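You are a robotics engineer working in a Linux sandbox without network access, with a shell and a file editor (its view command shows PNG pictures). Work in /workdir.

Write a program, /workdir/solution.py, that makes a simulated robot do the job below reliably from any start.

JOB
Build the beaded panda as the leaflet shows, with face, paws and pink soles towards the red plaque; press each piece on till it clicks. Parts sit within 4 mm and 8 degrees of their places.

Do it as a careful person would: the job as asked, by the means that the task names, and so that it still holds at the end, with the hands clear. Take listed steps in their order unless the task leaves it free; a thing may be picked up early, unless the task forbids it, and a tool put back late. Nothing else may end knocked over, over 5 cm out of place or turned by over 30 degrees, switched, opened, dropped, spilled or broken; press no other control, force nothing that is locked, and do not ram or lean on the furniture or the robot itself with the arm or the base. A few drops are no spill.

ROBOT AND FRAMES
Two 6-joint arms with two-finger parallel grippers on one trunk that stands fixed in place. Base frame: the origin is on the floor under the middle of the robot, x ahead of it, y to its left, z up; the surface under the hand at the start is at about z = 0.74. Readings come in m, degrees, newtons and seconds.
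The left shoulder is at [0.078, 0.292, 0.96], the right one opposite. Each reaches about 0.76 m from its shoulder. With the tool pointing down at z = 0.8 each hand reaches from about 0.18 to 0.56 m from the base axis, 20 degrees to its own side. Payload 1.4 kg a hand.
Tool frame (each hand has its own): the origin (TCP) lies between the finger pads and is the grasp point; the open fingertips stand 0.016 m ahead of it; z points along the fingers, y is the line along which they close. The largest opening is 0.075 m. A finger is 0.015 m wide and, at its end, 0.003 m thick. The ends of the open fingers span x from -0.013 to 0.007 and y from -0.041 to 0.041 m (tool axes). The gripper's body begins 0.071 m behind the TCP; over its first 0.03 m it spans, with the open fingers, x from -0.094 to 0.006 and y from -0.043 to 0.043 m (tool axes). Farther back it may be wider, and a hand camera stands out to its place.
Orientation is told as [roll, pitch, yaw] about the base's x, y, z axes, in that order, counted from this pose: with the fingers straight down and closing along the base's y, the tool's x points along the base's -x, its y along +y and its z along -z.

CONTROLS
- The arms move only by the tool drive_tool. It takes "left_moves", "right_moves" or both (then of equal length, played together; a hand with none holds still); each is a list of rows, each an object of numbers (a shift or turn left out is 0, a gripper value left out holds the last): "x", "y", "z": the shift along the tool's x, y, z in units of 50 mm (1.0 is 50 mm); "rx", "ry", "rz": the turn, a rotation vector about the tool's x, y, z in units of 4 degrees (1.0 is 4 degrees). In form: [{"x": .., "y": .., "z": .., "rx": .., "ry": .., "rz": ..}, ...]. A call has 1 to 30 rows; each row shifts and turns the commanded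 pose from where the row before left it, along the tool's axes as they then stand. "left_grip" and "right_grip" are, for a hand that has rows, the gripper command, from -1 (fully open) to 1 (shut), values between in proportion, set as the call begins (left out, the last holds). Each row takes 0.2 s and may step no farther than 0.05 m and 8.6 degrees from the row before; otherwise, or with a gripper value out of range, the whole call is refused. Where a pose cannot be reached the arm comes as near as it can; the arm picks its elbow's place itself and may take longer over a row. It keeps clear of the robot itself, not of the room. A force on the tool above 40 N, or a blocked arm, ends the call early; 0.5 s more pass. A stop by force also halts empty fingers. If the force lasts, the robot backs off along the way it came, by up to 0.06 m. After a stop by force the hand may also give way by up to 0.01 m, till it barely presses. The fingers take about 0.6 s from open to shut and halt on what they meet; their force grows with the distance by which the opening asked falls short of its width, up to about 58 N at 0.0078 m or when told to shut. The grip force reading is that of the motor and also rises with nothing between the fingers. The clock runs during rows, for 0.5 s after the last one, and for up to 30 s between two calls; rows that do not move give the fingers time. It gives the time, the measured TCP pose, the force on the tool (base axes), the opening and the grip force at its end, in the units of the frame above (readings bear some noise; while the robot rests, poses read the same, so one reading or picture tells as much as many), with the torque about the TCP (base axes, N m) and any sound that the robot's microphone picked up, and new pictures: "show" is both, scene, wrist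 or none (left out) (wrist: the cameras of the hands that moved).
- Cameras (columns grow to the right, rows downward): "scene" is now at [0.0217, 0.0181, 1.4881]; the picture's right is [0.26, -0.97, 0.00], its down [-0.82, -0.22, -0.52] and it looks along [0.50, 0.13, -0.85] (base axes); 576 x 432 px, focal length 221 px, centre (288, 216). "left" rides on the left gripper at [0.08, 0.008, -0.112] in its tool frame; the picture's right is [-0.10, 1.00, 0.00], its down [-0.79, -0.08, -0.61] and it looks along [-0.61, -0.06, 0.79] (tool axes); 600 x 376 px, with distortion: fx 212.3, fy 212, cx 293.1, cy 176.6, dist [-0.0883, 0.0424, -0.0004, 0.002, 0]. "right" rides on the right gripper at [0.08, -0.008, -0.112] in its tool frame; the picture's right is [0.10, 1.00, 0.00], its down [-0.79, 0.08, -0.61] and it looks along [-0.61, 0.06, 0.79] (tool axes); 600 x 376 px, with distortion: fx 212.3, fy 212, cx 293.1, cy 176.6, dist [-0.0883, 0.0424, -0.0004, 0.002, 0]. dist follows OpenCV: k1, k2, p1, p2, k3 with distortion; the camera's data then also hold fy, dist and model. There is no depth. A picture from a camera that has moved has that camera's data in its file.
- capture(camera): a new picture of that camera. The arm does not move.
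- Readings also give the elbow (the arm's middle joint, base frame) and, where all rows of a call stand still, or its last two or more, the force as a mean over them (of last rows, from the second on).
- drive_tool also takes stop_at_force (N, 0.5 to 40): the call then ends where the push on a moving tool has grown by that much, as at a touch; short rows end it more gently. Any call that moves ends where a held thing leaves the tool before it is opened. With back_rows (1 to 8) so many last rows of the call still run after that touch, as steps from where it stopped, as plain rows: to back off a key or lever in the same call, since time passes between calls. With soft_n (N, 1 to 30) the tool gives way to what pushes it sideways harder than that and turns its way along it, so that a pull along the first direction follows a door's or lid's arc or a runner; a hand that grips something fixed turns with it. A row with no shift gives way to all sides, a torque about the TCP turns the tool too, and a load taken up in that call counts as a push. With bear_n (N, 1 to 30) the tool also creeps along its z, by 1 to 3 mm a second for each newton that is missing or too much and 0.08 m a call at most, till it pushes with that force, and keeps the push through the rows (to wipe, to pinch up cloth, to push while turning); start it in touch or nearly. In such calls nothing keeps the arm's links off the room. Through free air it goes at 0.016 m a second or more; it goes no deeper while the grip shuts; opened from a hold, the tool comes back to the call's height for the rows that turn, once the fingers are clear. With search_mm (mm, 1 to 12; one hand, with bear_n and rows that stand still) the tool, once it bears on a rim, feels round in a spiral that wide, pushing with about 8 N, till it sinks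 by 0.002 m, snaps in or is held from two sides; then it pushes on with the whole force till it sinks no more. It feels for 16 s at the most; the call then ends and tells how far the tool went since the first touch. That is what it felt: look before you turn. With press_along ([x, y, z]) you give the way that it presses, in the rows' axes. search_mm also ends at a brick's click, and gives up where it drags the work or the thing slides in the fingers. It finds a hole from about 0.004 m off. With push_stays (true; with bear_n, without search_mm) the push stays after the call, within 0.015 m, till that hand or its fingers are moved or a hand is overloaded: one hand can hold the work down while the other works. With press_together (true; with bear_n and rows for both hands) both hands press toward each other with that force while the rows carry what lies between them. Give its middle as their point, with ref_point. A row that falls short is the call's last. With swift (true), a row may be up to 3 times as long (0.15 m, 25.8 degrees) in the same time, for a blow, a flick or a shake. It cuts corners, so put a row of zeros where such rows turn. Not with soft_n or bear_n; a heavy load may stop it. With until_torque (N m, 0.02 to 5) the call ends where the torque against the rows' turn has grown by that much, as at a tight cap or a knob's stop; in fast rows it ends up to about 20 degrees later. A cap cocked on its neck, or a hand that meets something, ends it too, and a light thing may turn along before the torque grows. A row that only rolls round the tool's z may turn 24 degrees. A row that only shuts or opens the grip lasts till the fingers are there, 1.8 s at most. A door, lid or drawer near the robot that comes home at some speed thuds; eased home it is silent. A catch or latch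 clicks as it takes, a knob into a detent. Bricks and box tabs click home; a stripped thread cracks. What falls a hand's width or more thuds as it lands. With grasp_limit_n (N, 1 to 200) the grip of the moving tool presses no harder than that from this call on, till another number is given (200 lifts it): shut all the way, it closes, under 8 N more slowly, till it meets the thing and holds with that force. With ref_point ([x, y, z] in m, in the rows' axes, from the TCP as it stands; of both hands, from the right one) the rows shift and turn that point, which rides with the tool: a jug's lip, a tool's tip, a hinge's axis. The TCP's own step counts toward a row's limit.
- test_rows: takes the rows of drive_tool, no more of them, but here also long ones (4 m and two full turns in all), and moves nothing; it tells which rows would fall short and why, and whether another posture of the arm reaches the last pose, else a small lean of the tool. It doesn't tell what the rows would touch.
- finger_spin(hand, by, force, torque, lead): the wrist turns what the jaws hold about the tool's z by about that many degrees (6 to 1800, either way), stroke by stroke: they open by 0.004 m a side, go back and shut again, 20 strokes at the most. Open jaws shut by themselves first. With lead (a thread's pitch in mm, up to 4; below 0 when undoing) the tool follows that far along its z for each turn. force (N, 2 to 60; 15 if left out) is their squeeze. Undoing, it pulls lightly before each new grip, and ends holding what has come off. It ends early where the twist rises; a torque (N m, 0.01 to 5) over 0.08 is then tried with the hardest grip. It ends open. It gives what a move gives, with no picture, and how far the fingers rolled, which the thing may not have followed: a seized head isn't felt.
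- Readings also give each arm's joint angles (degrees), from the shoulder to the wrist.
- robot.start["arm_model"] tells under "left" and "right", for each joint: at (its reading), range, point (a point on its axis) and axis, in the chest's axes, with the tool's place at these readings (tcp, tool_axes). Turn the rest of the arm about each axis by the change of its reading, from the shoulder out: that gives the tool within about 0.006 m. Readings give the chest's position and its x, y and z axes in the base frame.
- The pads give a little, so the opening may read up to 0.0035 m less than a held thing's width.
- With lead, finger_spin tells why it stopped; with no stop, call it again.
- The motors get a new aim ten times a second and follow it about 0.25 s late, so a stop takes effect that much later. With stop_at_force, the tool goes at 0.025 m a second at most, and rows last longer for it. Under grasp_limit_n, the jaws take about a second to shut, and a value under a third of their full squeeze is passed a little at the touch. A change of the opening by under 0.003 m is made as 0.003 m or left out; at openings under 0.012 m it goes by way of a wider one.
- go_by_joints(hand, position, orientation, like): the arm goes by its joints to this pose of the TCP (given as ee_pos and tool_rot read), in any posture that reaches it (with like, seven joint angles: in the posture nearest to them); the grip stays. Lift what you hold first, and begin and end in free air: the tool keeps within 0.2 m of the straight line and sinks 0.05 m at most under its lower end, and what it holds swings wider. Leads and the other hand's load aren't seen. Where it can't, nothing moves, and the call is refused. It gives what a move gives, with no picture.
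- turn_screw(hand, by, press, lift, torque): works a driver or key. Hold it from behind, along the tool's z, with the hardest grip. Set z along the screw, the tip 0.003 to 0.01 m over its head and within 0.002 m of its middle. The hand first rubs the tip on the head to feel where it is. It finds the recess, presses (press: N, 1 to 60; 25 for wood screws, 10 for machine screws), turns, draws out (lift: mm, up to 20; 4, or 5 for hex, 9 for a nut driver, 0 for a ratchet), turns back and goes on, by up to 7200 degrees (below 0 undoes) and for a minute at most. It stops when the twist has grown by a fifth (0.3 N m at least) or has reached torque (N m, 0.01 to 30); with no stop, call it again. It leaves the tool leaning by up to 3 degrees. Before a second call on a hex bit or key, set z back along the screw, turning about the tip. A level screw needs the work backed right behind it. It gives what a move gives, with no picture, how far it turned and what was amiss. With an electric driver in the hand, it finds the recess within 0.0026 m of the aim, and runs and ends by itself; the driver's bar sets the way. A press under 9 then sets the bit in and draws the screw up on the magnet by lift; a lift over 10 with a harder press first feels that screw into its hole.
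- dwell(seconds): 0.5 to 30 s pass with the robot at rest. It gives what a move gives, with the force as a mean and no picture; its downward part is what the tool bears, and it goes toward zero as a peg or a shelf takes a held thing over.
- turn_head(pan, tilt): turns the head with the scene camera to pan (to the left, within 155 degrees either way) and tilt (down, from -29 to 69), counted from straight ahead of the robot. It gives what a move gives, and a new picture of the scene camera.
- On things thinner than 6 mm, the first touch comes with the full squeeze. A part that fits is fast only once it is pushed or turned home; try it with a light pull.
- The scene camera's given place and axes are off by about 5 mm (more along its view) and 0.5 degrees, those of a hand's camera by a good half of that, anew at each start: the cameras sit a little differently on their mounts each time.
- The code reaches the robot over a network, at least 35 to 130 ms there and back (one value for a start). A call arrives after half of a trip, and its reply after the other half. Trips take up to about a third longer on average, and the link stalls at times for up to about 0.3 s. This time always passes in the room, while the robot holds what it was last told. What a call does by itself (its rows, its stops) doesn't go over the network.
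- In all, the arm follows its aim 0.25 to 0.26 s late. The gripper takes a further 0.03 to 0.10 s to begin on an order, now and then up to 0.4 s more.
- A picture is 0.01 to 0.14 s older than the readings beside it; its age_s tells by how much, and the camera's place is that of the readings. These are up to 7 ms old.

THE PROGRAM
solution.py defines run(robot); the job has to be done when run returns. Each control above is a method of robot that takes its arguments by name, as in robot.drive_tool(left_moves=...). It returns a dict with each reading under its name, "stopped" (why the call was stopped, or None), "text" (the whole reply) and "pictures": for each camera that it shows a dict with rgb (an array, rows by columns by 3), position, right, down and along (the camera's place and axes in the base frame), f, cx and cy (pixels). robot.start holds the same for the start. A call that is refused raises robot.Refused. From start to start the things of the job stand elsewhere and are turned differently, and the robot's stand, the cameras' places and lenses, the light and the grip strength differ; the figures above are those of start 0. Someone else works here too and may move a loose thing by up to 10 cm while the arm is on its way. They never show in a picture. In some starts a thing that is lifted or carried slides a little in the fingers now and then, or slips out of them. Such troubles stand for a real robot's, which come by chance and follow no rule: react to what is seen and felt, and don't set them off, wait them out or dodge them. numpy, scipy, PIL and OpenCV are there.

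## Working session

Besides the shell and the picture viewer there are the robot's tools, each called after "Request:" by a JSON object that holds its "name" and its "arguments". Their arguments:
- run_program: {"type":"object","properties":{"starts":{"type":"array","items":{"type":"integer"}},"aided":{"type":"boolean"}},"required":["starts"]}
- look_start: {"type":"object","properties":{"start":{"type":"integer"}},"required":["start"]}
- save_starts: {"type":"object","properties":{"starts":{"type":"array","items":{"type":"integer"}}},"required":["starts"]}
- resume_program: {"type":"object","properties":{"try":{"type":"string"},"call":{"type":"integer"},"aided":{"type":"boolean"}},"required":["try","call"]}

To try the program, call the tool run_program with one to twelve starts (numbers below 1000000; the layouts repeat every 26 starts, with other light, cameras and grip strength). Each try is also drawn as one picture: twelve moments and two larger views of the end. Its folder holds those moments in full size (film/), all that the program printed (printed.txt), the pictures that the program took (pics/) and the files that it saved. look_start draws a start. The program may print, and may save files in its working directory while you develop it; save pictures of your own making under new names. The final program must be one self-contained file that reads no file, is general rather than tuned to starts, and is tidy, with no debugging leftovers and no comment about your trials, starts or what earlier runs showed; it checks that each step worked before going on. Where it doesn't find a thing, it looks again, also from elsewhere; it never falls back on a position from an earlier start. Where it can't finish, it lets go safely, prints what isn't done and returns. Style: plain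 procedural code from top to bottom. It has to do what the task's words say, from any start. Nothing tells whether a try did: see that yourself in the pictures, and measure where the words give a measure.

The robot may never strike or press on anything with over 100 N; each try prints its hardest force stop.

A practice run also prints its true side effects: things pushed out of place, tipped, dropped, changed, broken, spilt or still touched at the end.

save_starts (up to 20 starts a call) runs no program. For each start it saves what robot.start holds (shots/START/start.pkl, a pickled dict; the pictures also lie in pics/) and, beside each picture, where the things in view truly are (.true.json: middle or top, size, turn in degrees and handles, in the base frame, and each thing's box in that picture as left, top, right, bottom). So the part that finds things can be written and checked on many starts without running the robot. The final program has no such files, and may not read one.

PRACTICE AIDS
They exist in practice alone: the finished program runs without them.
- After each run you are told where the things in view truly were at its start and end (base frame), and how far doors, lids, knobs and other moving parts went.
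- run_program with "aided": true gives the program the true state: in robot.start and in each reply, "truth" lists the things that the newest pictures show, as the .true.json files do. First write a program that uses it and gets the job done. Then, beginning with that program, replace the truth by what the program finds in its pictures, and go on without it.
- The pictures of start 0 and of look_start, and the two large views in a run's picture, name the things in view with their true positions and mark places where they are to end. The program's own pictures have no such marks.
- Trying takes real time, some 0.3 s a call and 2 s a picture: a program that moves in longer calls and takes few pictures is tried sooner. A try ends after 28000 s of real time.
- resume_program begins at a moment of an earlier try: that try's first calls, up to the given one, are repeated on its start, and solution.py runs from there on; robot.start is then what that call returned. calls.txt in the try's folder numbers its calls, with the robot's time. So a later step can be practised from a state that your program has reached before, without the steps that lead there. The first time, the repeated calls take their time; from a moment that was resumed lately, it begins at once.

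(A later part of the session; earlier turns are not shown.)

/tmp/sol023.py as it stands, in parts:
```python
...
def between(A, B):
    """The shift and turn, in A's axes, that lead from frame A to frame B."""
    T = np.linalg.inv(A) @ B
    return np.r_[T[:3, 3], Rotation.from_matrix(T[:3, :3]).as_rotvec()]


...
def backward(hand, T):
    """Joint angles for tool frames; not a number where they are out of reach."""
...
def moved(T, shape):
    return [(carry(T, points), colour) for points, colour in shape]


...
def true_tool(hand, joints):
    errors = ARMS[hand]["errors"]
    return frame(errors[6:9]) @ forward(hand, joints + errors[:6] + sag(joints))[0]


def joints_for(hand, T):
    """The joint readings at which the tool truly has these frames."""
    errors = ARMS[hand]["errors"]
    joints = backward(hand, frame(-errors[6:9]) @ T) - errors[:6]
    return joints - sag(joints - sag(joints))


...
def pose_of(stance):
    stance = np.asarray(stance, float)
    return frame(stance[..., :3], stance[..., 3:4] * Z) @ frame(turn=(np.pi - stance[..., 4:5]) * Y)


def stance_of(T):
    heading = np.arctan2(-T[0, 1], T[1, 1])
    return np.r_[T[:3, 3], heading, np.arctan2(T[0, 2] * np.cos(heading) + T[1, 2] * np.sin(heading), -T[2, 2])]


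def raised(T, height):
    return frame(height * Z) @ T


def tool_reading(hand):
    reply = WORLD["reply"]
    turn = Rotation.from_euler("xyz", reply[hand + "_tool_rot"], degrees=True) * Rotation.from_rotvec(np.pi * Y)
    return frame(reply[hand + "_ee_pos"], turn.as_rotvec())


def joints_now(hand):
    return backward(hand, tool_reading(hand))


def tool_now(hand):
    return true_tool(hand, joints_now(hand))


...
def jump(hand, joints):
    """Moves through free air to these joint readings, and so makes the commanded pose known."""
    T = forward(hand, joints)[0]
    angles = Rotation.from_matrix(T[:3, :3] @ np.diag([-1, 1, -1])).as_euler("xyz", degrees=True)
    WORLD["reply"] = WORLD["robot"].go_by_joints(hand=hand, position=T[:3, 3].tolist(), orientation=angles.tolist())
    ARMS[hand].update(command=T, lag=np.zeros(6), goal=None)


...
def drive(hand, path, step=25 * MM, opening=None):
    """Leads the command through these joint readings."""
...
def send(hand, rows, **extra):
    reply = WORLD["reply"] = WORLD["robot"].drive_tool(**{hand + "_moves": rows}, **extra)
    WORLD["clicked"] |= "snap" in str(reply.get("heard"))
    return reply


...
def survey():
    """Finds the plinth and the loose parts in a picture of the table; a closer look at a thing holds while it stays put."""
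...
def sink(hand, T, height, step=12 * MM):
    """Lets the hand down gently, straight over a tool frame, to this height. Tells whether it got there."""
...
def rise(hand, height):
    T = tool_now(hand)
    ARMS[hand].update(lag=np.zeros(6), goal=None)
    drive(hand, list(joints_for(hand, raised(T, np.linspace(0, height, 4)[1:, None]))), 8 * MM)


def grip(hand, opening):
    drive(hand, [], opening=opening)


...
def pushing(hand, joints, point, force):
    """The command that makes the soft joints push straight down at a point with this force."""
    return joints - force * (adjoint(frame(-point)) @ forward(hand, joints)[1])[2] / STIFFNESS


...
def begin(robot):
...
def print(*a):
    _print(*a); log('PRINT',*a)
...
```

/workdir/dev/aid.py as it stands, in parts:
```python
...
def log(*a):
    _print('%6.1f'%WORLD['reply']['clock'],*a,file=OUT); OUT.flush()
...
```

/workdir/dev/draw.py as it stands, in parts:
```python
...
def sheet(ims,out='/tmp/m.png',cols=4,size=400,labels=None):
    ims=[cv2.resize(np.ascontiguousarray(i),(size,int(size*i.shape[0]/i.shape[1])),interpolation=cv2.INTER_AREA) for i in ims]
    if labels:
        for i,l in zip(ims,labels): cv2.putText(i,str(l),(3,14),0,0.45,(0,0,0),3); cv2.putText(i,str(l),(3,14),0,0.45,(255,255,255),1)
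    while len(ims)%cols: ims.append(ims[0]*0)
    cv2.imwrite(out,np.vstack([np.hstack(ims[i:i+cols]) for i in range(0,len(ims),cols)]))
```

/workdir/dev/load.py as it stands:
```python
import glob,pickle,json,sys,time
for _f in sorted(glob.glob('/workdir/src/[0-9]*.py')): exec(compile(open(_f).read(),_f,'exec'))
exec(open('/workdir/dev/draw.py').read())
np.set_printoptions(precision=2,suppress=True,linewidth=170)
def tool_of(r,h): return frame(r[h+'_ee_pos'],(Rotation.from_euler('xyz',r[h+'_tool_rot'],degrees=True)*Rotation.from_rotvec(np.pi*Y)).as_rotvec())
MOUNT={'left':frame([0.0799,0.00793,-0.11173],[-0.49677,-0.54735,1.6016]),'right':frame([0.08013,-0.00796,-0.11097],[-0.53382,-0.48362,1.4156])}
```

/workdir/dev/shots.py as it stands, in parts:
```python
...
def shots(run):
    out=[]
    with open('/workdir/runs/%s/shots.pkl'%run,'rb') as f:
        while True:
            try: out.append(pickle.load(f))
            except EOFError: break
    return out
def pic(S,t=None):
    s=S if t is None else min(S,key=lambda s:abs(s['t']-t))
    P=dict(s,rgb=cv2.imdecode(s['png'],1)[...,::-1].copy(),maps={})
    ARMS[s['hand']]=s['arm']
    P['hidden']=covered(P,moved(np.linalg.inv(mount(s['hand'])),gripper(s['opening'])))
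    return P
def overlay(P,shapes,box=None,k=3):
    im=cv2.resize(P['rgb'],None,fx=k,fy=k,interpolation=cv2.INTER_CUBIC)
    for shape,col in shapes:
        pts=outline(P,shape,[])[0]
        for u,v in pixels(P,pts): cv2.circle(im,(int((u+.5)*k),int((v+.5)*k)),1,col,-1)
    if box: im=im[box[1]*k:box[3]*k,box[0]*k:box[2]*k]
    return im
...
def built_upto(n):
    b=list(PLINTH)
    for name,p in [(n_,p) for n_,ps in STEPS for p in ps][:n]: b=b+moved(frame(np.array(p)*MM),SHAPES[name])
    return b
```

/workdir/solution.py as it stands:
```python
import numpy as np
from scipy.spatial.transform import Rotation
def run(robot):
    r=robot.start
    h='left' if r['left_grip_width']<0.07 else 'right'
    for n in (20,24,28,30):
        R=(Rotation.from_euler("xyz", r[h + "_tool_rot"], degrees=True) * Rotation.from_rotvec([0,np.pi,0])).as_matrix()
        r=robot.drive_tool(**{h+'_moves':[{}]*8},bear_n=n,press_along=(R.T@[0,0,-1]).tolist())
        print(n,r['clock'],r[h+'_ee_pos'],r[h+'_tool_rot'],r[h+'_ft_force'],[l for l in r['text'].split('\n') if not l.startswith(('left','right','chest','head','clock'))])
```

Request:
{"name": "resume_program", "arguments": {"try": "023_start28", "call": 78}}

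```text
start 28: the program ran to its end; ended at 126 s after 4 calls; force stops 0; side effects: panda body is still touched; picture: runs/025_start28/film.png
truly, at the start (base frame, m): panda plinth middle [0.558, 0.17, 0.757], turned -133.0 degrees; panda body middle [0.497, 0.377, 0.769], turned -39.0 degrees; panda shoulder yoke middle [0.258, 0.087, 0.753], turned -131.0 degrees; panda head middle [0.392, 0.264, 0.765], turned -47.0 degrees; panda ear middle [0.533, 0.03, 0.749], turned 18.0 degrees; panda foot middle [0.316, 0.241, 0.751], turned 118.0 degrees; panda ear middle [0.565, -0.028, 0.749], turned 149.0 degrees; panda foot middle [0.483, 0.043, 0.751], turned 5.0 degrees; panda tail middle [0.331, 0.087, 0.749], turned -22.0 degrees; bamboo stalk middle [0.497, -0.093, 0.808], turned -112.0 degrees; bamboo sprig middle [0.406, -0.038, 0.753], turned 36.0 degrees; stalk holder middle [0.497, -0.093, 0.755], turned -112.0 degrees
truly, at the end (base frame, m): panda plinth middle [0.558, 0.17, 0.757], turned -133.0 degrees; panda body middle [0.567, 0.174, 0.799], turned -172.0 degrees; panda shoulder yoke middle [0.258, 0.087, 0.753], turned -131.0 degrees; panda head middle [0.392, 0.264, 0.765], turned -47.0 degrees; panda ear middle [0.533, 0.03, 0.749], turned 18.0 degrees; panda foot middle [0.316, 0.241, 0.751], turned 118.0 degrees; panda ear middle [0.565, -0.028, 0.749], turned 149.0 degrees; panda foot middle [0.483, 0.043, 0.751], turned 5.0 degrees; panda tail middle [0.331, 0.087, 0.749], turned -22.0 degrees; bamboo stalk middle [0.497, -0.093, 0.808], turned -112.0 degrees; bamboo sprig middle [0.406, -0.038, 0.753], turned 36.0 degrees; leaflet middle [0.776, 0.084, 0.873], turned -87.0 degrees; stalk holder middle [0.497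, -0.093, 0.755], turned -112.0 degrees; sample sign middle [0.665, 0.448, 0.757], turned -84.0 degrees; sample figure middle [0.771, 0.455, 0.822], turned -82.0 degrees
20 119.3 [0.5632, 0.1763, 0.791] [1.2, -20.8, -86.4] [0.0, -0.7, 20.7] []
24 121.5 [0.5626, 0.1764, 0.7891] [1.1, -20.8, -86.4] [0.4, -0.8, 22.6] []
28 123.8 [0.5634, 0.1768, 0.7885] [1.5, -20.9, -86.5] [0.6, 0.2, 26.3] []
30 126.0 [0.5617, 0.1766, 0.7841] [1.4, -20.9, -86.4] [-2.1, 0.7, 27.9] []
```

```bash
cd /workdir; cat > dev/e4.py <<'E'


def brief(r,h):
    return (r[h+'_ee_pos'],r[h+'_tool_rot'],r[h+'_ft_force'],[l for l in r['text'].split('\n') if not l.startswith(('left_','right_','left j','right j','chest','head','clock'))])
def run(robot):
    begin(robot); survey(); h='right'
    for x,y,tilt in ((0.62,-0.29,40),(0.40,-0.29,10)):
      for mode in ('steps','bear','one'):
        T=pose_of([x,y,TABLE+0.012,0,tilt*DEG])
        jump(h,joints_for(h,raised(T,0.06))); grip(h,0)
        sink(h,T,15*MM); sink(h,T,-25*MM,3*MM); j=joints_now(h); pt=tool_now(h)[:3,3]; T0=tool_reading(h)
        log(mode,x,'touch',*brief(WORLD['reply'],h))
        try:
            if mode=='steps':
                for F in [5,10,14,16,18,20,22,24,26,28,30,32,34]:
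                    drive(h,[pushing(h,j,pt,F)],8*MM); d=between(tool_reading(h),ARMS[h]['command'])
                    log('  F',F,'off %.0f mm %.1f deg'%(np.linalg.norm(d[:3])*1e3,np.linalg.norm(d[3:])/DEG),(backward(h,ARMS[h]['command'])-joints_now(h))/DEG,WORLD['reply'][h+'_ft_force'])
            elif mode=='one':
                drive(h,[pushing(h,j,pt,F) for F in (10,20,32)],8*MM); log('  one',*brief(WORLD['reply'],h))
            else:
                drive(h,[pushing(h,j,pt,12)],8*MM)
                for n in (20,25,30,30):
                    r=send(h,[{}]*8,bear_n=n,press_along=(tool_reading(h)[:3,:3].T@-Z).tolist()); log('  bear',n,*brief(r,h))
                r=send(h,[{}]*3); log('  still',*brief(r,h))
                drive(h,[j],15*MM); log('  back',*brief(WORLD['reply'],h))
        except Trouble as e: log('  trouble',F if mode=='steps' else '',e,*brief(WORLD['reply'],h))
        try: drive(h,[j],15*MM); rise(h,0.05)
        except Trouble as e: log(e)
        log('  risen',*brief(WORLD['reply'],h),'cmd',ARMS[h]['command'][:3,3]*1e3)
E
cat src/*.py dev/aid.py dev/e4.py > solution.py
```

```text
(no output)
```

Request:
{"name": "run_program", "arguments": {"starts": [26]}}

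```text
start 26: the program ran to its end; ended at 153 s after 119 calls; force stops 0; side effects: none; picture: runs/026_start26/film.png
truly, at the start (base frame, m): panda plinth middle [0.444, 0.237, 0.757], turned 14.0 degrees; panda body middle [0.576, 0.165, 0.769], turned -11.0 degrees; panda shoulder yoke middle [0.575, -0.123, 0.753], turned 78.0 degrees; panda head middle [0.59, 0.33, 0.765], turned -121.0 degrees; panda ear middle [0.574, -0.017, 0.749], turned -149.0 degrees; panda foot middle [0.399, 0.076, 0.751], turned -150.0 degrees; panda ear middle [0.509, -0.204, 0.749], turned 151.0 degrees; panda foot middle [0.3, 0.157, 0.751], turned -66.0 degrees; panda tail middle [0.444, 0.385, 0.749], turned -59.0 degrees; bamboo stalk middle [0.393, -0.114, 0.808], turned -60.0 degrees; bamboo sprig middle [0.502, 0.038, 0.753], turned -152.0 degrees; stalk holder middle [0.393, -0.114, 0.755], turned -60.0 degrees; sample sign middle [0.665, 0.398, 0.757], turned -84.0 degrees
truly, at the end (base frame, m): panda plinth middle [0.444, 0.237, 0.757], turned 14.0 degrees; panda body middle [0.576, 0.165, 0.769], turned -11.0 degrees; panda shoulder yoke middle [0.575, -0.123, 0.753], turned 78.0 degrees; panda head middle [0.59, 0.33, 0.765], turned -121.0 degrees; panda ear middle [0.574, -0.017, 0.749], turned -149.0 degrees; panda foot middle [0.399, 0.076, 0.751], turned -150.0 degrees; panda ear middle [0.509, -0.204, 0.749], turned 151.0 degrees; panda foot middle [0.3, 0.157, 0.751], turned -66.0 degrees; panda tail middle [0.444, 0.385, 0.749], turned -59.0 degrees; bamboo stalk middle [0.393, -0.114, 0.808], turned -60.0 degrees; bamboo sprig middle [0.502, 0.038, 0.753], turned -152.0 degrees; stalk holder middle [0.393, -0.114,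 0.755], turned -60.0 degrees; stock jar middle [0.838, -0.3, 0.795], turned -50.0 degrees
```

```bash
cd /workdir; grep -v " send \|sink to" runs/026_start26/out.txt | cut -c1-250
```

```text
   2.5 survey base [442.2 239.4 740. ] yaw 15.0 body(573,167)0.91 yoke(566,-119)0.85 head(591,331)0.76 stalk(390,-113)0.61 sprig(506,42)0.76 tail(442,389)0.84 foot(297,159)0.69 foot(397,77)0.69 ear(507,-203)0.70 ear(572,-15)0.68 head(696,-119)0.28 ta
  19.4 steps 0.62 touch [0.6262, -0.2889, 0.7607] [0.1, -41.7, 0.1] [0.9, -0.5, 0.7] []
  20.8   F 5 off 40 mm 6.3 deg [0.1 1.6 1.5 3.3 0.1 0.1] [-1.0, -0.3, 4.3]
  22.6   F 10 off 80 mm 12.8 deg [0.1 3.5 2.5 6.9 0.1 0. ] [1.0, -0.4, 8.6]
  24.2   F 14 off 110 mm 18.0 deg [ 0.1  5.   3.  10.   0.   0.1] [0.0, 0.8, 13.3]
  25.9   trouble 16 stopped in row 3 (right hand): the arm was blocked (hand on something outside); the commanded pose is now the measured one [0.6315, -0.2897, 0.763] [0.3, -43.2, -0.1] [-0.7, -0.5, -1.1] ['stops so far: 1', 'stopped in row 3 (right
  29.0   risen [0.6155, -0.2893, 0.7954] [0.1, -38.3, 0.0] [0.4, -1.6, -0.1] ['stops so far: 1'] cmd [ 625.3 -289.5  809.6]
  41.0 bear 0.62 touch [0.6245, -0.2908, 0.7585] [0.0, -41.2, 0.1] [-4.1, 0.2, 5.7] ['stops so far: 1']
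  46.0   bear 20 [0.6221, -0.2909, 0.7546] [0.2, -41.1, -0.2] [-5.4, -0.7, 20.5] ['stops so far: 1']
  48.2   bear 25 [0.6219, -0.2919, 0.753] [0.2, -41.4, -0.3] [-10.5, 0.0, 26.2] ['stops so far: 1']
  50.5   bear 30 [0.6199, -0.2914, 0.7467] [0.2, -41.2, -0.2] [-16.4, -0.5, 34.0] ['stops so far: 1']
  51.2   bear 30 [0.627, -0.2909, 0.7601] [0.2, -43.1, -0.2] [-1.3, 0.9, 0.6] ['stops so far: 2', 'stopped in row 1 (right hand): the arm was blocked (hand on something outside); the commanded pose is now the measured one']
  52.4   still [0.6269, -0.2909, 0.7599] [0.2, -43.1, -0.2] [-1.6, -0.1, 0.2] ['stops so far: 2']
  54.4   back [0.6665, -0.291, 0.8269] [0.8, -56.2, -0.8] [-1.5, -0.5, -0.2] ['stops so far: 2']
  59.5   risen [0.6773, -0.2914, 0.9568] [2.9, -72.2, -2.7] [-0.2, -0.3, -0.2] ['stops so far: 2'] cmd [ 666.5 -290.8  876.8]
  70.3 one 0.62 touch [0.6231, -0.2901, 0.759] [0.0, -40.8, 0.0] [-3.1, -0.6, 2.7] ['stops so far: 2']
  77.5   trouble  stopped in row 30 (right hand): the arm was blocked (hand on something outside); the commanded pose is now the measured one [0.6285, -0.2899, 0.7636] [0.1, -43.2, -0.1] [-1.7, 0.4, 1.0] ['stops so far: 3', 'stopped in row 30 (right 
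  80.7   risen [0.6086, -0.2906, 0.7822] [0.0, -34.8, -0.1] [-0.5, -0.1, -0.1] ['stops so far: 3'] cmd [ 623.1 -290.4  808.6]
  92.7 steps 0.4 touch [0.4007, -0.2907, 0.7558] [0.1, -9.8, -0.1] [-1.0, 0.3, 7.2] ['stops so far: 3']
  93.6   F 5 off 12 mm 1.7 deg [-0.1  1.3  0.6 -0.2 -0.1  0. ] [0.9, 0.3, 4.4]
  94.7   F 10 off 23 mm 3.5 deg [-0.1  2.5  1.   0.1 -0.1 -0. ] [-0.8, 0.0, 10.4]
  95.7   F 14 off 32 mm 4.8 deg [ 0.1  3.3  1.5  0.  -0.2 -0.1] [0.2, -0.1, 16.2]
  96.7   F 16 off 37 mm 5.2 deg [-0.2  3.6  2.  -0.3 -0.1 -0. ] [1.0, 0.5, 16.2]
  97.5   F 18 off 41 mm 5.7 deg [-0.   3.9  2.4 -0.6 -0.2 -0.1] [0.6, 0.0, 16.4]
  98.3   F 20 off 45 mm 6.5 deg [-0.   4.4  2.5 -0.4 -0.2 -0.1] [0.2, -0.7, 18.6]
  99.1   F 22 off 50 mm 7.2 deg [-0.   4.8  2.8 -0.4 -0.1 -0.1] [-0.1, -0.1, 21.3]
  99.9   F 24 off 54 mm 8.0 deg [-0.1  5.3  2.8 -0.2 -0.1 -0. ] [0.1, -0.4, 22.9]
 100.7   F 26 off 58 mm 8.5 deg [-0.1  5.7  3.1 -0.3 -0.  -0. ] [0.0, -0.1, 24.4]
 101.5   F 28 off 60 mm 8.7 deg [-0.2  6.1  3.2 -0.6 -0.  -0. ] [0.0, -0.2, 27.1]
 102.4   F 30 off 65 mm 9.1 deg [ 0.1  6.3  3.8 -1.  -0.3 -0.1] [0.1, -0.5, 27.6]
 103.2   F 32 off 68 mm 9.8 deg [-0.   6.7  3.9 -0.8 -0.1 -0. ] [0.3, 0.0, 30.4]
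 104.0   F 34 off 70 mm 10.1 deg [-0.1  6.8  3.9 -0.6 -0.1  0. ] [0.8, 0.5, 29.3]
 108.3   risen [0.4018, -0.2905, 0.8059] [0.0, -9.7, -0.1] [0.4, -1.2, -0.9] ['stops so far: 3'] cmd [ 402.7 -290.9  808.1]
 119.8 bear 0.4 touch [0.3993, -0.2901, 0.7558] [0.0, -9.4, 0.0] [-2.7, 0.3, 10.5] ['stops so far: 3']
 123.3   bear 20 [0.3986, -0.2905, 0.7549] [-0.1, -9.1, 0.0] [-0.2, -0.3, 19.8] ['stops so far: 3']
 125.5   bear 25 [0.3986, -0.2903, 0.7544] [-0.1, -9.1, 0.1] [-2.3, -0.3, 25.2] ['stops so far: 3']
 127.8   bear 30 [0.3983, -0.2907, 0.7537] [-0.1, -9.1, 0.0] [-2.9, -0.4, 30.1] ['stops so far: 3']
 130.0   bear 30 [0.3981, -0.2902, 0.7533] [-0.1, -9.0, 0.1] [-2.6, -0.2, 29.9] ['stops so far: 3']
 131.2   still [0.3981, -0.2902, 0.7533] [-0.1, -9.0, 0.1] [-3.9, 0.6, 30.2] ['stops so far: 3']
 132.2   back [0.3991, -0.2897, 0.7551] [-0.1, -9.0, 0.1] [-2.7, -0.9, 20.5] ['stops so far: 3']
 135.2   risen [0.3956, -0.2895, 0.7746] [-0.1, -8.7, 0.1] [-1.6, -0.2, 1.4] ['stops so far: 3'] cmd [ 399.  -289.8  804.6]
 145.8 one 0.4 touch [0.4007, -0.29, 0.7563] [-0.1, -10.0, 0.0] [-1.0, 0.9, 6.1] ['stops so far: 3']
 148.4   one [0.3956, -0.2896, 0.7519] [-0.3, -9.2, 0.1] [0.4, 0.3, 27.8] ['stops so far: 3']
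 152.7   risen [0.3987, -0.2896, 0.8041] [-0.3, -9.7, 0.2] [0.1, 0.1, -0.9] ['stops so far: 3'] cmd [ 400.  -289.5  806.7]
```

```bash
cd /workdir; sub(){ cut -c1-200 runs/023_start$1/out.txt | grep -v "\['stops so far: [^']*'\]"; }; echo == 28; sub 28 | awk '$1>655' | head -42; grep -A3 " 27[0-9]\.[0-9] s" runs/023_start28/calls.txt | tail -12; echo == 32; sub 32 | head -14;  echo == 33; sub 33 | awk '$1>110' | head -30; echo == 29;  sub 29 | awk '$1>340 && $1<380' | grep plan
```

```text
== 28
 656.9 survey base [493.9 172.7 740. ] yaw -156.0 yoke(266,82)0.80 stalk(498,-90)0.68 head(395,266)0.74 sprig(402,-39)0.71 tail(333,89)0.75 ear(565,-25)0.71 ear(533,31)0.63
 656.9 plan tail left 1.7 (-12, 44, 22) grasp [60. 10.] [-12.  44.  22.] yaw 30.0
 672.3 base left [490.7 173.2 739.4] yaw -153.9 2 [(0.89, 2), (0.95, 1)] TRUE-est [-0.7 -0.2  0.6] yaw -0.1 tilt 0
 695.3 located left tail [330.3  85.6 742. ] yaw -0.0 doubt [0.7 0.7 1.  0.4 0.4 0.8] [(1.0, 0), (0.97, 1), (1.0, 2), (1.0, 1)] TRUE-est [ 0.7  1.4 -2. ] yaw 0.0 tilt 0
 695.3 plan tail left 1.7 (-12, 44, 22) grasp [60. 10.] [-12.  44.  22.] yaw 30.0
 699.5    update tail [332.   84.7 743.1] yaw 0.2 vs track [ 1.4 -1.   0.8] match 0.91 n 23 strain 3 TRUE-est [-1.   2.3 -3.1] yaw -0.2 tilt 0
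 703.3    sink to 16.0 True off [ 0.6 -0.2 16.6] F [1.2, -0.4, -0.1]
 705.0    update tail [332.4  84.  742.9] yaw 0.2 vs track [ 1.7 -1.6  0.5] match 0.88 n 26 strain 2 TRUE-est [-1.4  3.  -2.9] yaw -0.2 tilt 0
 707.2    sink to 0.0 True off [ 0.8 -0.7  0.9] F [0.2, -0.2, 0.3]
 715.9    load tail w 18.6 shift(tool) [ 1.1 -0.1  0.1] turn(tool) [ 0.  0. -0.] match 0.93 n 14 TRUE-est [-1.2  3.1 -3.5] yaw -0.1 tilt 1
 724.6    update plinth [490.8 173.5 739.3] yaw -153.6 vs track [-0.1  0.2 -0.1] match 0.91 n 280 strain 1 TRUE-est [-0.8 -0.5  0.7] yaw -0.4 tilt 0
 728.7    sink to 18.0 True off [-0.5 -0.4 16.9] F [1.4, -1.0, 0.0]
 729.6    update plinth [490.3 172.5 740.1] yaw -153.6 vs track [-0.6 -0.7  0.5] match 0.92 n 306 strain 5 TRUE-est [-0.3  0.5 -0.1] yaw -0.4 tilt 0
 730.5    sink to 12.0 True off [-1.1  0.2 10.9] F [-0.4, 0.6, 0.8]
 736.7    sink to -2.0 False off [ 1.6 -0.6 10.1] F [0.5, 0.4, 3.2]
 738.0       press moved [-1.2 -1.  -0.9] [-0.1 -0.2  0.2] part z 9.2 F [1.8, -0.7, 5.5] False
 739.6       press moved [-2.1  0.5 -3. ] [-0.1 -0.3  0.2] part z 7.2 F [-0.9, -1.0, 11.9] False
 741.3       press moved [-2.7  0.2 -4.5] [ 0.2 -0.   0.2] part z 5.6 F [0.3, 0.0, 16.4] False
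 742.5       press moved [-4.  -0.3 -6.8] [0.4 0.1 0.1] part z 3.4 F [0.9, -1.2, 23.0] False
 743.8       press moved [-4.7 -0.7 -8.2] [0.8 0.4 0.1] part z 1.9 F [2.7, -0.7, 26.0] False
 745.0       press moved [ -7.3   0.5 -14.1] [1.1 0.7 0.1] part z -3.9 F [1.7, -1.4, 28.4] False
 750.8    beads differ
 750.8    load tail w 18.6 shift(tool) [-0.2  0.  -0.2] turn(tool) [-0.  0.  0.] match 0.08 n 13 TRUE-est [  0.6  -1.7 -15.8] yaw 0.5 tilt 15
 750.8    load tail w 18.6 shift(tool) [ 1.1 -0.3  1.1] turn(tool) [-0.  -0.1  0. ] match 0.38 n 13 TRUE-est [ -0.2  -2.1 -10.3] yaw 0.5 tilt 15
 750.8    load tail w 18.6 shift(tool) [0.2 0.  0.3] turn(tool) [ 0.   0.1 -0. ] match 1.00 n 14 TRUE-est [-1.7 -1.3 -7.6] yaw 0.5 tilt 15
 750.8    load tail w 18.6 shift(tool) [-1.5  0.4 -1.5] turn(tool) [-0.  0. -0.] match 0.92 n 13 TRUE-est [-3.1 -0.2 -6. ] yaw 0.5 tilt 15
 750.8    load tail w 18.6 shift(tool) [-0.2  0.  -0.2] turn(tool) [ 0. -0. -0.] match 0.07 n 15 TRUE-est [-3.9 -0.5 -0.5] yaw 0.5 tilt 15
 750.8    load tail w 18.6 shift(tool) [-0.2  0.  -0.2] turn(tool) [-0. -0.  0.] match 0.18 n 17 TRUE-est [-5.  -0.2  3.3] yaw 0.5 tilt 15
 750.8    load tail w 18.6 shift(tool) [ 0.2 -0.   0.1] turn(tool) [-0.  0.  0.] match 0.10 n 20 TRUE-est [-6.1 -0.1  7.6] yaw 0.5 tilt 15
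 760.0    sink to -2.0 False off [ 12.9  -5.2 159.8] F [-1.5, 2.0, -0.7]
 778.0    sink to -2.0 False off [ 15.5  -6.1 150.7] F [-2.5, 1.0, -1.0]
 795.4    sink to -2.0 False off [ 16.6  -7.7 159.5] F [-1.2, 0.9, 0.1]
 813.2    sink to -2.0 False off [ 15.7  -6.3 152.4] F [-2.2, 0.6, -0.8]
 831.4    sink to -2.0 False off [ 16.4  -7.3 152.3] F [-1.6, 0.7, -0.9]
 850.0    sink to -2.0 False off [ 14.1  -6.4 146. ] F [-1.3, 0.4, -0.1]
 867.5    sink to -2.0 False off [ 13.9  -8.1 152. ] F [-3.6, 2.8, -0.8]
 885.0    sink to -2.0 False off [ 16.9  -6.1 151.8] F [-1.6, 0.1, -0.1]
 893.5 PRINT the tail does not go on
 900.2 survey base [493.9 172.7 740. ] yaw -156.0 yoke(266,82)0.80 stalk(498,-90)0.69 head(395,266)0.74 sprig(402,-39)0.72 ear(565,-26)0.71 ear(533,31)0.67
 915.4    sink to 8.0 False off [ 24.2  -9.  166.4] F [-0.3, 0.8, -0.6]
 918.7    send left 4 ['heard: thud', 'stops so far: 2, the hardest at 40 N'] F [0.4, -0.1, -0.2] w 0.0289
 922.4 put down [377.  55. 740.] yaw 0.0
164 270.7 s drive_tool
165 271.5 s drive_tool
166 272.9 s drive_tool
167 273.8 s drive_tool
168 274.6 s drive_tool
169 275.5 s drive_tool
170 276.3 s drive_tool
171 278.0 s drive_tool
172 281.2 s drive_tool
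173 282.9 s drive_tool
174 283.8 s drive_tool
== 32
   3.2 survey base [561.7 118.2 740. ] yaw -93.0 body(363,304)0.87 yoke(404,84)0.74 head(552,396)0.76 sprig(554,-10)0.73 tail(422,211)0.78 ear(300,-51)0.72 stalk(470,-97)0.50 ear(605,265)0.71 ear(435,
  55.4 base left [558.9 120.5 740. ] yaw -91.9 9 [(0.59, 114), (0.55, 1), (0.93, 7), (0.74, 4), (0.89, 3), (0.79, 2), (0.93, 1)] TRUE-est [-48.9  45.5   0. ] yaw 0.9 tilt 0
  55.4 calibrated left [-0.5 -0.4  0.1  3.1  0.1 -1. ] [ 58.7 -37.   -3.    1.7  -2.6   2. ] [ 0.2 -0.1  0.1]
  55.4 plan body left 0.0 (-12, 2, 22) grasp [30. 10.] [-12.   2.  22.] yaw 0.0
  66.5 base left [557.7 121.4 740.6] yaw -91.7 2 [(0.85, 2), (0.91, 6)] TRUE-est [-47.7  44.6  -0.6] yaw 0.7 tilt 0
  72.6 PRINT the body is not where it seemed to be
  78.8 survey base [511.9 175.3 740. ] yaw -93.0 body(363,304)0.87 yoke(404,84)0.75 head(552,396)0.75 sprig(554,-10)0.74 tail(422,211)0.80 ear(300,-51)0.74 stalk(471,-98)0.50 ear(605,266)0.71 ear(435,
  97.7 PRINT the plinth is not where it seemed to be
 104.8 survey base [511.  175.5 740. ] yaw -90.0 body(363,304)0.87 yoke(404,84)0.75 head(552,396)0.76 sprig(553,-10)0.72 tail(422,211)0.80 ear(300,-51)0.74 stalk(470,-97)0.51 ear(605,265)0.70 ear(434,
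 122.2 PRINT the plinth is not where it seemed to be
 129.5 survey base [511.1 175.5 740. ] yaw -90.0 body(363,304)0.87 yoke(404,84)0.75 head(552,396)0.75 sprig(554,-10)0.73 tail(422,211)0.79 ear(300,-51)0.74 stalk(471,-97)0.50 ear(605,266)0.72 ear(434,
 147.7 PRINT the plinth is not where it seemed to be
 154.8 survey base [510.9 175.5 740. ] yaw -90.0 body(363,304)0.87 yoke(404,84)0.75 head(552,396)0.75 sprig(554,-10)0.74 tail(422,211)0.80 ear(300,-51)0.74 stalk(471,-98)0.50 ear(605,265)0.71 ear(435,
 169.1 PRINT the plinth is not where it seemed to be
== 33
 111.5 PRESSED ON [-12.   2.  22.] yaw 0.0
 120.2 survey base [504.8  77.8 740. ] yaw 84.0 head(294,235)0.86 yoke(328,-111)0.82 stalk(451,-132)0.60 sprig(524,-102)0.76 ear(286,-27)0.73 ear(359,-225)0.72 ear(335,104)0.74 tail(413,149)0.74 foot(
 120.2 shift left [-90.  20.] [-14. -10.   0.] yaw -90.0
 136.2 base left [505.4  77.2 739.9] yaw 86.2 2 [(0.86, 1), (0.99, 1)] TRUE-est [ 3.6 -5.2  0.1] yaw -0.2 tilt 0
 142.9    update plinth [504.7  76.7 740.1] yaw 86.1 vs track [-0.4 -0.4 -0. ] match 0.81 n 195 strain 1 TRUE-est [ 4.3 -4.7 -0.1] yaw -0.1 tilt 0
 145.9    sink to 0.0 True off [-0.1  0.3 -0.3] F [-0.5, 0.1, -0.5]
 163.6 survey base [508.2  58.2 740. ] yaw -3.0 head(294,235)0.86 yoke(328,-111)0.82 stalk(451,-132)0.61 sprig(524,-102)0.76 ear(335,104)0.75 ear(286,-27)0.73 ear(359,-225)0.72 tail(413,149)0.73 foot(
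 179.2 base left [508.5  57.6 739.4] yaw -2.0 2 [(0.99, 1), (0.99, 0)] TRUE-est [ 3.5 -4.6  0.6] yaw -0.0 tilt 0
 179.2 plan foot right 3.5 (10, -38, 22) grasp [90. 40.] [ 10. -38.  22.] yaw 0.0
 209.3 PRINT the plinth is not where it seemed to be
 219.1 survey base [508.2  57.7 740. ] yaw 0.0 head(294,235)0.86 yoke(328,-111)0.82 stalk(451,-132)0.60 sprig(524,-102)0.76 ear(335,104)0.75 ear(359,-225)0.72 ear(286,-27)0.72 tail(413,149)0.74 foot(4
 234.8 base left [508.5  57.2 740. ] yaw -1.7 2 [(0.97, 1), (0.9, 1)] TRUE-est [ 3.5 -4.2  0. ] yaw -0.3 tilt 0
 234.8 plan foot right 2.2 (10, -38, 22) grasp [90. 30.] [ 10. -38.  22.] yaw 0.0
 264.7 PRINT the plinth is not where it seemed to be
 274.0 survey base [508.3  58.3 740. ] yaw -3.0 head(294,235)0.86 yoke(328,-111)0.82 stalk(451,-132)0.61 sprig(524,-102)0.76 ear(335,104)0.75 ear(286,-27)0.73 ear(359,-225)0.72 tail(413,149)0.74 foot(
 290.3 base left [507.6  58.8 740.4] yaw -1.9 2 [(0.87, 1), (1.0, 1)] TRUE-est [ 4.4 -5.8 -0.4] yaw -0.1 tilt 0
 290.3 plan foot right 3.5 (10, -38, 22) grasp [90. 40.] [ 10. -38.  22.] yaw 0.0
 317.1 PRINT the plinth is not where it seemed to be
 326.0 survey base [508.   58.1 740. ] yaw 0.0 head(294,235)0.86 yoke(328,-111)0.82 stalk(451,-132)0.61 sprig(524,-102)0.76 ear(335,104)0.75 ear(286,-27)0.73 ear(359,-225)0.73 tail(413,149)0.73 foot(4
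 342.1 base left [508.7  57.6 739.8] yaw -1.9 2 [(0.91, 2), (0.97, 1)] TRUE-est [ 3.3 -4.6  0.2] yaw -0.1 tilt 0
 342.1 plan foot right 3.5 (10, -38, 22) grasp [90. 40.] [ 10. -38.  22.] yaw 0.0
 370.6 PRINT the plinth is not where it seemed to be
 379.4 survey base [508.3  58.3 740. ] yaw -3.0 head(294,235)0.86 yoke(328,-111)0.82 stalk(451,-132)0.61 sprig(524,-102)0.76 ear(335,104)0.74 ear(359,-225)0.73 ear(286,-27)0.72 tail(413,149)0.73 foot(
 396.4 base left [508.8  57.7 739.7] yaw -1.9 2 [(0.84, 2), (1.0, 2)] TRUE-est [ 3.2 -4.7  0.3] yaw -0.1 tilt 0
 396.4 plan foot right 3.5 (10, -38, 22) grasp [90. 40.] [ 10. -38.  22.] yaw 0.0
 424.4 PRINT the plinth is not where it seemed to be
 434.1 survey base [508.  58. 740.] yaw 0.0 head(294,235)0.86 yoke(328,-111)0.82 stalk(451,-132)0.60 sprig(524,-102)0.76 ear(335,104)0.74 ear(286,-27)0.73 ear(359,-225)0.72 tail(413,149)0.74 foot(411,
 448.4 base left [508.6  57.6 739.9] yaw -2.1 2 [(0.94, 0), (0.91, 1)] TRUE-est [ 3.4 -4.6  0.1] yaw 0.1 tilt 0
 448.4 plan foot right 3.5 (10, -38, 22) grasp [90. 40.] [ 10. -38.  22.] yaw 0.0
 474.6 PRINT the plinth is not where it seemed to be
== 29
 346.9 plan foot left 4.9 (10, -38, 22) grasp [90. 30.] [ 10. -38.  22.] yaw 0.0
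```

```bash
cd /workdir; awk '$1>744 && $1<762' runs/023_start28/out.txt | grep -v " load " | cut -c1-170; cat > /tmp/a.py <<'E'
exec(open('dev/shots.py').read())
S=shots('023_start33')
ims=[];lab=[]
for s in S:
    if 180<s['t']<266 and s['hand']=='right':
        P=pic(s); im=overlay(P,[(moved(np.linalg.inv(P['camera'])@s['base'],built_upto(1)),(255,0,0))],k=1)
        ims.append(im[::-1,::-1,::-1]); lab.append('%.1f'%s['t'])
        print(s['t'],stance_of(true_tool(s['hand'],s['joints']))*[1e3,1e3,1e3,1/DEG,1/DEG],s['arm']['errors'][9:]*np.repeat([1e3,1/DEG],3),P['table'])
sheet(ims[:8],cols=4,size=500,labels=lab)
E
OMP_NUM_THREADS=1 python /tmp/a.py
```

```text
 745.0    send left 3 ['stops so far: 2, the hardest at 40 N'] F [1.7, -1.4, 28.4] w 0.0186
 745.0       press moved [ -7.3   0.5 -14.1] [1.1 0.7 0.1] part z -3.9 F [1.7, -1.4, 28.4] False
 747.8    send left 8 ['stops so far: 2, the hardest at 40 N'] F [3.4, -0.8, -0.1] w 0.0186
 749.0    send left 3 ['stops so far: 2, the hardest at 40 N'] F [0.8, 0.6, -1.1] w 0.0186
 749.9    send left 1 ['stops so far: 2, the hardest at 40 N'] F [0.6, -0.2, 0.2] w 0.0186
 750.8    send left 1 ['stops so far: 2, the hardest at 40 N'] F [-0.3, 0.1, 0.0] w 0.0186
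 750.8    beads differ
 753.0    send left 7 ['stops so far: 2, the hardest at 40 N'] F [-2.2, 0.5, -0.1] w 0.0186
 753.8    send left 1 ['stops so far: 2, the hardest at 40 N'] F [2.1, -1.0, -0.5] w 0.0186
 754.7    send left 1 ['stops so far: 2, the hardest at 40 N'] F [2.4, -0.7, -0.4] w 0.0186
 755.7    send left 1 ['stops so far: 2, the hardest at 40 N'] F [2.9, -1.1, 0.1] w 0.0186
 758.8    send left 12 ['stops so far: 2, the hardest at 40 N'] F [-2.7, 1.1, -0.6] w 0.0186
 760.0    send left 3 ['stops so far: 2, the hardest at 40 N'] F [-1.5, 2.0, -0.7] w 0.0186
 760.0    sink to -2.0 False off [ 12.9  -5.2 159.8] F [-1.5, 2.0, -0.7]
189.0 [ 229.82 -470.22  999.87  -45.04   11.9 ] [0. 0. 0. 0. 0. 0.] (np.float64(0.0796905486274392), np.float64(0.48694013877663345), np.float64(5.564520407322694))
198.1 [418.21  71.08 869.88  76.62  15.27] [-0.88  1.84  1.01 -0.04 -0.06 -0.01] (np.float64(0.13816427525354297), np.float64(0.4924764850977943), np.float64(4.74493212836325))
201.5 [466.22 -48.83 857.83 129.74  25.1 ] [-0.88  1.84  1.01 -0.04 -0.06 -0.01] (np.float64(0.1383018163303239), np.float64(0.46620855827718444), np.float64(5.1647859739235145))
209.3 [464.8  134.73 871.04  11.2   41.54] [-0.88  1.84  1.01 -0.04 -0.06 -0.01] (np.float64(0.15959765201290843), np.float64(0.5663954749208013), np.float64(4.7535901911063645))
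244.8 [ 231.23 -471.23  999.27  -45.02   11.9 ] [-0.88  1.84  1.01 -0.04 -0.06 -0.01] (np.float64(0.07942371831700186), np.float64(0.48694013877663345), np.float64(5.564520407322694))
253.9 [407.03  29.54 858.15 -44.71  35.4 ] [-0.88  1.84  1.01 -0.04 -0.06 -0.01] (np.float64(0.15096692463927913), np.float64(0.5449312362525012), np.float64(4.74493212836325))
258.1 [422.83 110.16 859.84  25.8   41.63] [-0.88  1.84  1.01 -0.04 -0.06 -0.01] (np.float64(0.15690190232857704), np.float64(0.5699145401359971), np.float64(4.787491742782046))
264.7 [502.51  -5.59 867.35 104.46  39.86] [-0.88  1.84  1.01 -0.04 -0.06 -0.01] (np.float64(0.14679030403395144), np.float64(0.5260930958967789), np.float64(4.770684624465665))
```

View /tmp/m.png

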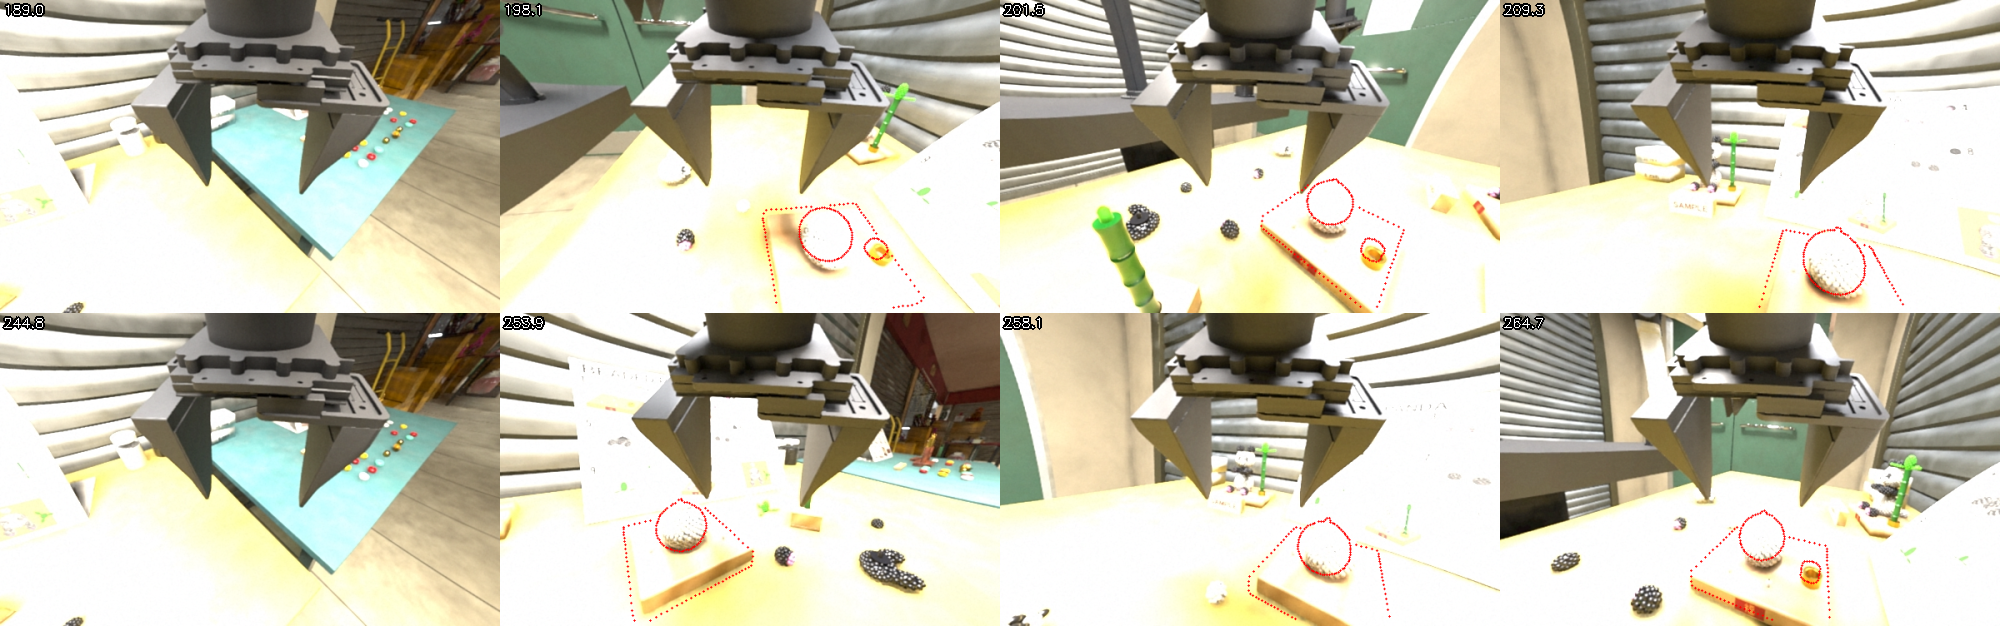

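```bash
cd /workdir; ls shots | tr '\n' ' '; ls runs/023_start33/pics | head -5; cat > /tmp/a.py <<'E'
exec(open('dev/shots.py').read())
import os
for d in sorted(glob.glob('runs/02[0-3]_start*')):
    if not os.path.exists(d+'/shots.pkl'): continue
    S=shots(d[5:]); out=[]
    for h in HANDS:
        v=[s for s in S if s['hand']==h][1:40:4]
        if v:
            ims=[cv2.imdecode(s['png'],1)[:150] for s in v]
            out.append('%s med %3d clipG %.2f clipB %.2f'%(h,np.median([np.median(i[...,1]) for i in ims]),np.mean([(i[...,1]>245).mean() for i in ims]),np.mean([(i[...,0]>245).mean() for i in ims])))
    print(d[5:],' | '.join(out))
E
OMP_NUM_THREADS=1 python /tmp/a.py
```

```text
0 1 10 11 12 13 14 15 16 17 18 19 2 20 21 22 23 24 25 3 4 5 6 7 8 9 000_left.json
000_left.png
000_right.json
000_right.png
000_scene.json
021_start0 left med 157 clipG 0.00 clipB 0.00 | right med 140 clipG 0.00 clipB 0.00
021_start1 left med 151 clipG 0.00 clipB 0.00 | right med 128 clipG 0.00 clipB 0.00
021_start11 left med 150 clipG 0.00 clipB 0.00 | right med 162 clipG 0.01 clipB 0.01
021_start17 left med 127 clipG 0.00 clipB 0.00 | right med 139 clipG 0.00 clipB 0.00
021_start19 left med 143 clipG 0.00 clipB 0.00 | right med 129 clipG 0.00 clipB 0.00
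021_start8 left med 130 clipG 0.00 clipB 0.00
022_start0 right med 122 clipG 0.00 clipB 0.00
022_start12 left med 165 clipG 0.00 clipB 0.00 | right med 165 clipG 0.01 clipB 0.00
022_start13 right med 112 clipG 0.00 clipB 0.00
022_start14 left med 148 clipG 0.00 clipB 0.00 | right med 147 clipG 0.00 clipB 0.00
022_start15 left med 145 clipG 0.00 clipB 0.00 | right med 143 clipG 0.01 clipB 0.00
022_start17 left med 125 clipG 0.00 clipB 0.00
022_start19 left med 135 clipG 0.00 clipB 0.00
022_start2 left med 137 clipG 0.00 clipB 0.00 | right med 147 clipG 0.00 clipB 0.00
022_start3 left med 100 clipG 0.00 clipB 0.00 | right med 132 clipG 0.00 clipB 0.00
022_start4 left med 112 clipG 0.00 clipB 0.00 | right med 127 clipG 0.00 clipB 0.00
022_start5 left med 138 clipG 0.00 clipB 0.00 | right med 126 clipG 0.00 clipB 0.00
022_start8 left med 123 clipG 0.00 clipB 0.00
023_start26 left med 142 clipG 0.00 clipB 0.00 | right med 110 clipG 0.00 clipB 0.00
023_start27 left med 163 clipG 0.01 clipB 0.00 | right med 137 clipG 0.00 clipB 0.00
023_start28 left med 151 clipG 0.02 clipB 0.00
023_start29 left med 122 clipG 0.00 clipB 0.00 | right med 121 clipG 0.00 clipB 0.00
023_start30 left med 128 clipG 0.00 clipB 0.00 | right med 121 clipG 0.00 clipB 0.00
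023_start31 left med 146 clipG 0.00 clipB 0.00
023_start32 left med 143 clipG 0.00 clipB 0.00
023_start33 left med 150 clipG 0.00 clipB 0.00 | right med 255 clipG 0.93 clipB 0.73
023_start34 left med 138 clipG 0.00 clipB 0.00
023_start35 left med 120 clipG 0.00 clipB 0.00 | right med 152 clipG 0.00 clipB 0.00
023_start36 left med 132 clipG 0.00 clipB 0.00
023_start37 left med 150 clipG 0.00 clipB 0.00 | right med 129 clipG 0.00 clipB 0.00
```

```bash
cd /workdir; cat > /tmp/a.py <<'E'
exec(open('dev/shots.py').read())
ims=[];lab=[]
for r in ('023_start33','023_start26','023_start35'):
  for c in ('right','left','scene'):
    i=cv2.imread('runs/%s/pics/000_%s.png'%(r,c)); ims.append(cv2.resize(i,(600,376))); lab.append(r+c+' %.0f'%i.mean())
sheet(ims,cols=3,size=500,labels=lab)
for d in sorted(glob.glob('runs/02[1-3]_start*')+glob.glob('shots/*')):
    fs=[glob.glob(d+'/pics/000_%s.png'%c)+glob.glob(d+'/pics/*_%s.png'%c) for c in HANDS]
    if fs[0]: print(d[-10:],*['%.0f/%.2f'%(cv2.imread(f[0]).mean(),(cv2.imread(f[0])[...,1]>245).mean()) for f in fs],end='; ')
E
OMP_NUM_THREADS=1 python /tmp/a.py
```

```text
021_start0 85/0.00 90/0.00; 021_start1 89/0.00 92/0.00; 21_start11 89/0.00 97/0.00; 21_start17 95/0.00 91/0.00; 21_start19 97/0.00 100/0.00; 021_start8 89/0.00 94/0.00; 022_start0 85/0.00 90/0.00; 22_start12 113/0.01 106/0.00; 22_start13 95/0.00 81/0.00; 22_start14 108/0.00 93/0.00; 22_start15 95/0.01 87/0.00; 22_start17 95/0.00 91/0.00; 22_start19 97/0.00 100/0.00; 022_start2 101/0.00 101/0.00; 022_start3 71/0.00 80/0.00; 022_start4 81/0.00 90/0.00; 022_start5 93/0.00 92/0.00; 022_start8 89/0.00 94/0.00; 23_start26 106/0.00 75/0.00; 23_start27 114/0.00 87/0.00; 23_start28 103/0.00 107/0.00; 23_start29 97/0.00 91/0.00; 23_start30 87/0.00 88/0.00; 23_start31 95/0.00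 88/0.00; 23_start32 72/0.00 94/0.00; 23_start33 95/0.00 205/0.62; 23_start34 91/0.00 109/0.00; 23_start35 83/0.00 91/0.00; 23_start36 90/0.00 81/0.00; 23_start37 88/0.00 83/0.00; shots/0 85/0.00 90/0.00; shots/1 89/0.00 92/0.00; shots/10 116/0.00 112/0.00; shots/11 89/0.00 97/0.00; shots/12 113/0.01 106/0.00; shots/13 95/0.00 81/0.00; shots/14 108/0.00 93/0.00; shots/15 95/0.01 87/0.00; shots/16 78/0.00 97/0.00; shots/17 95/0.00 91/0.00; shots/18 95/0.00 80/0.00; shots/19 97/0.00 100/0.00; shots/2 101/0.00 101/0.00; shots/20 99/0.00 91/0.00; shots/21 84/0.00 96/0.00; shots/22 95/0.00 102/0.00; shots/23 87/0.00 76/0.00; shots/24 81/0.00 83/0.00; shots/25 83/0.00 80/0.00; shots/3 71/0.00 80/0.00; shots/4 81/0.00 90/0.00; shots/5 93/0.00 92/0.00; shots/6 92/0.00 102/0.00; shots/7 76/0.00 90/0.00; shots/8 89/0.00 94/0.00; shots/9 109/0.01 120/0.01; 
```

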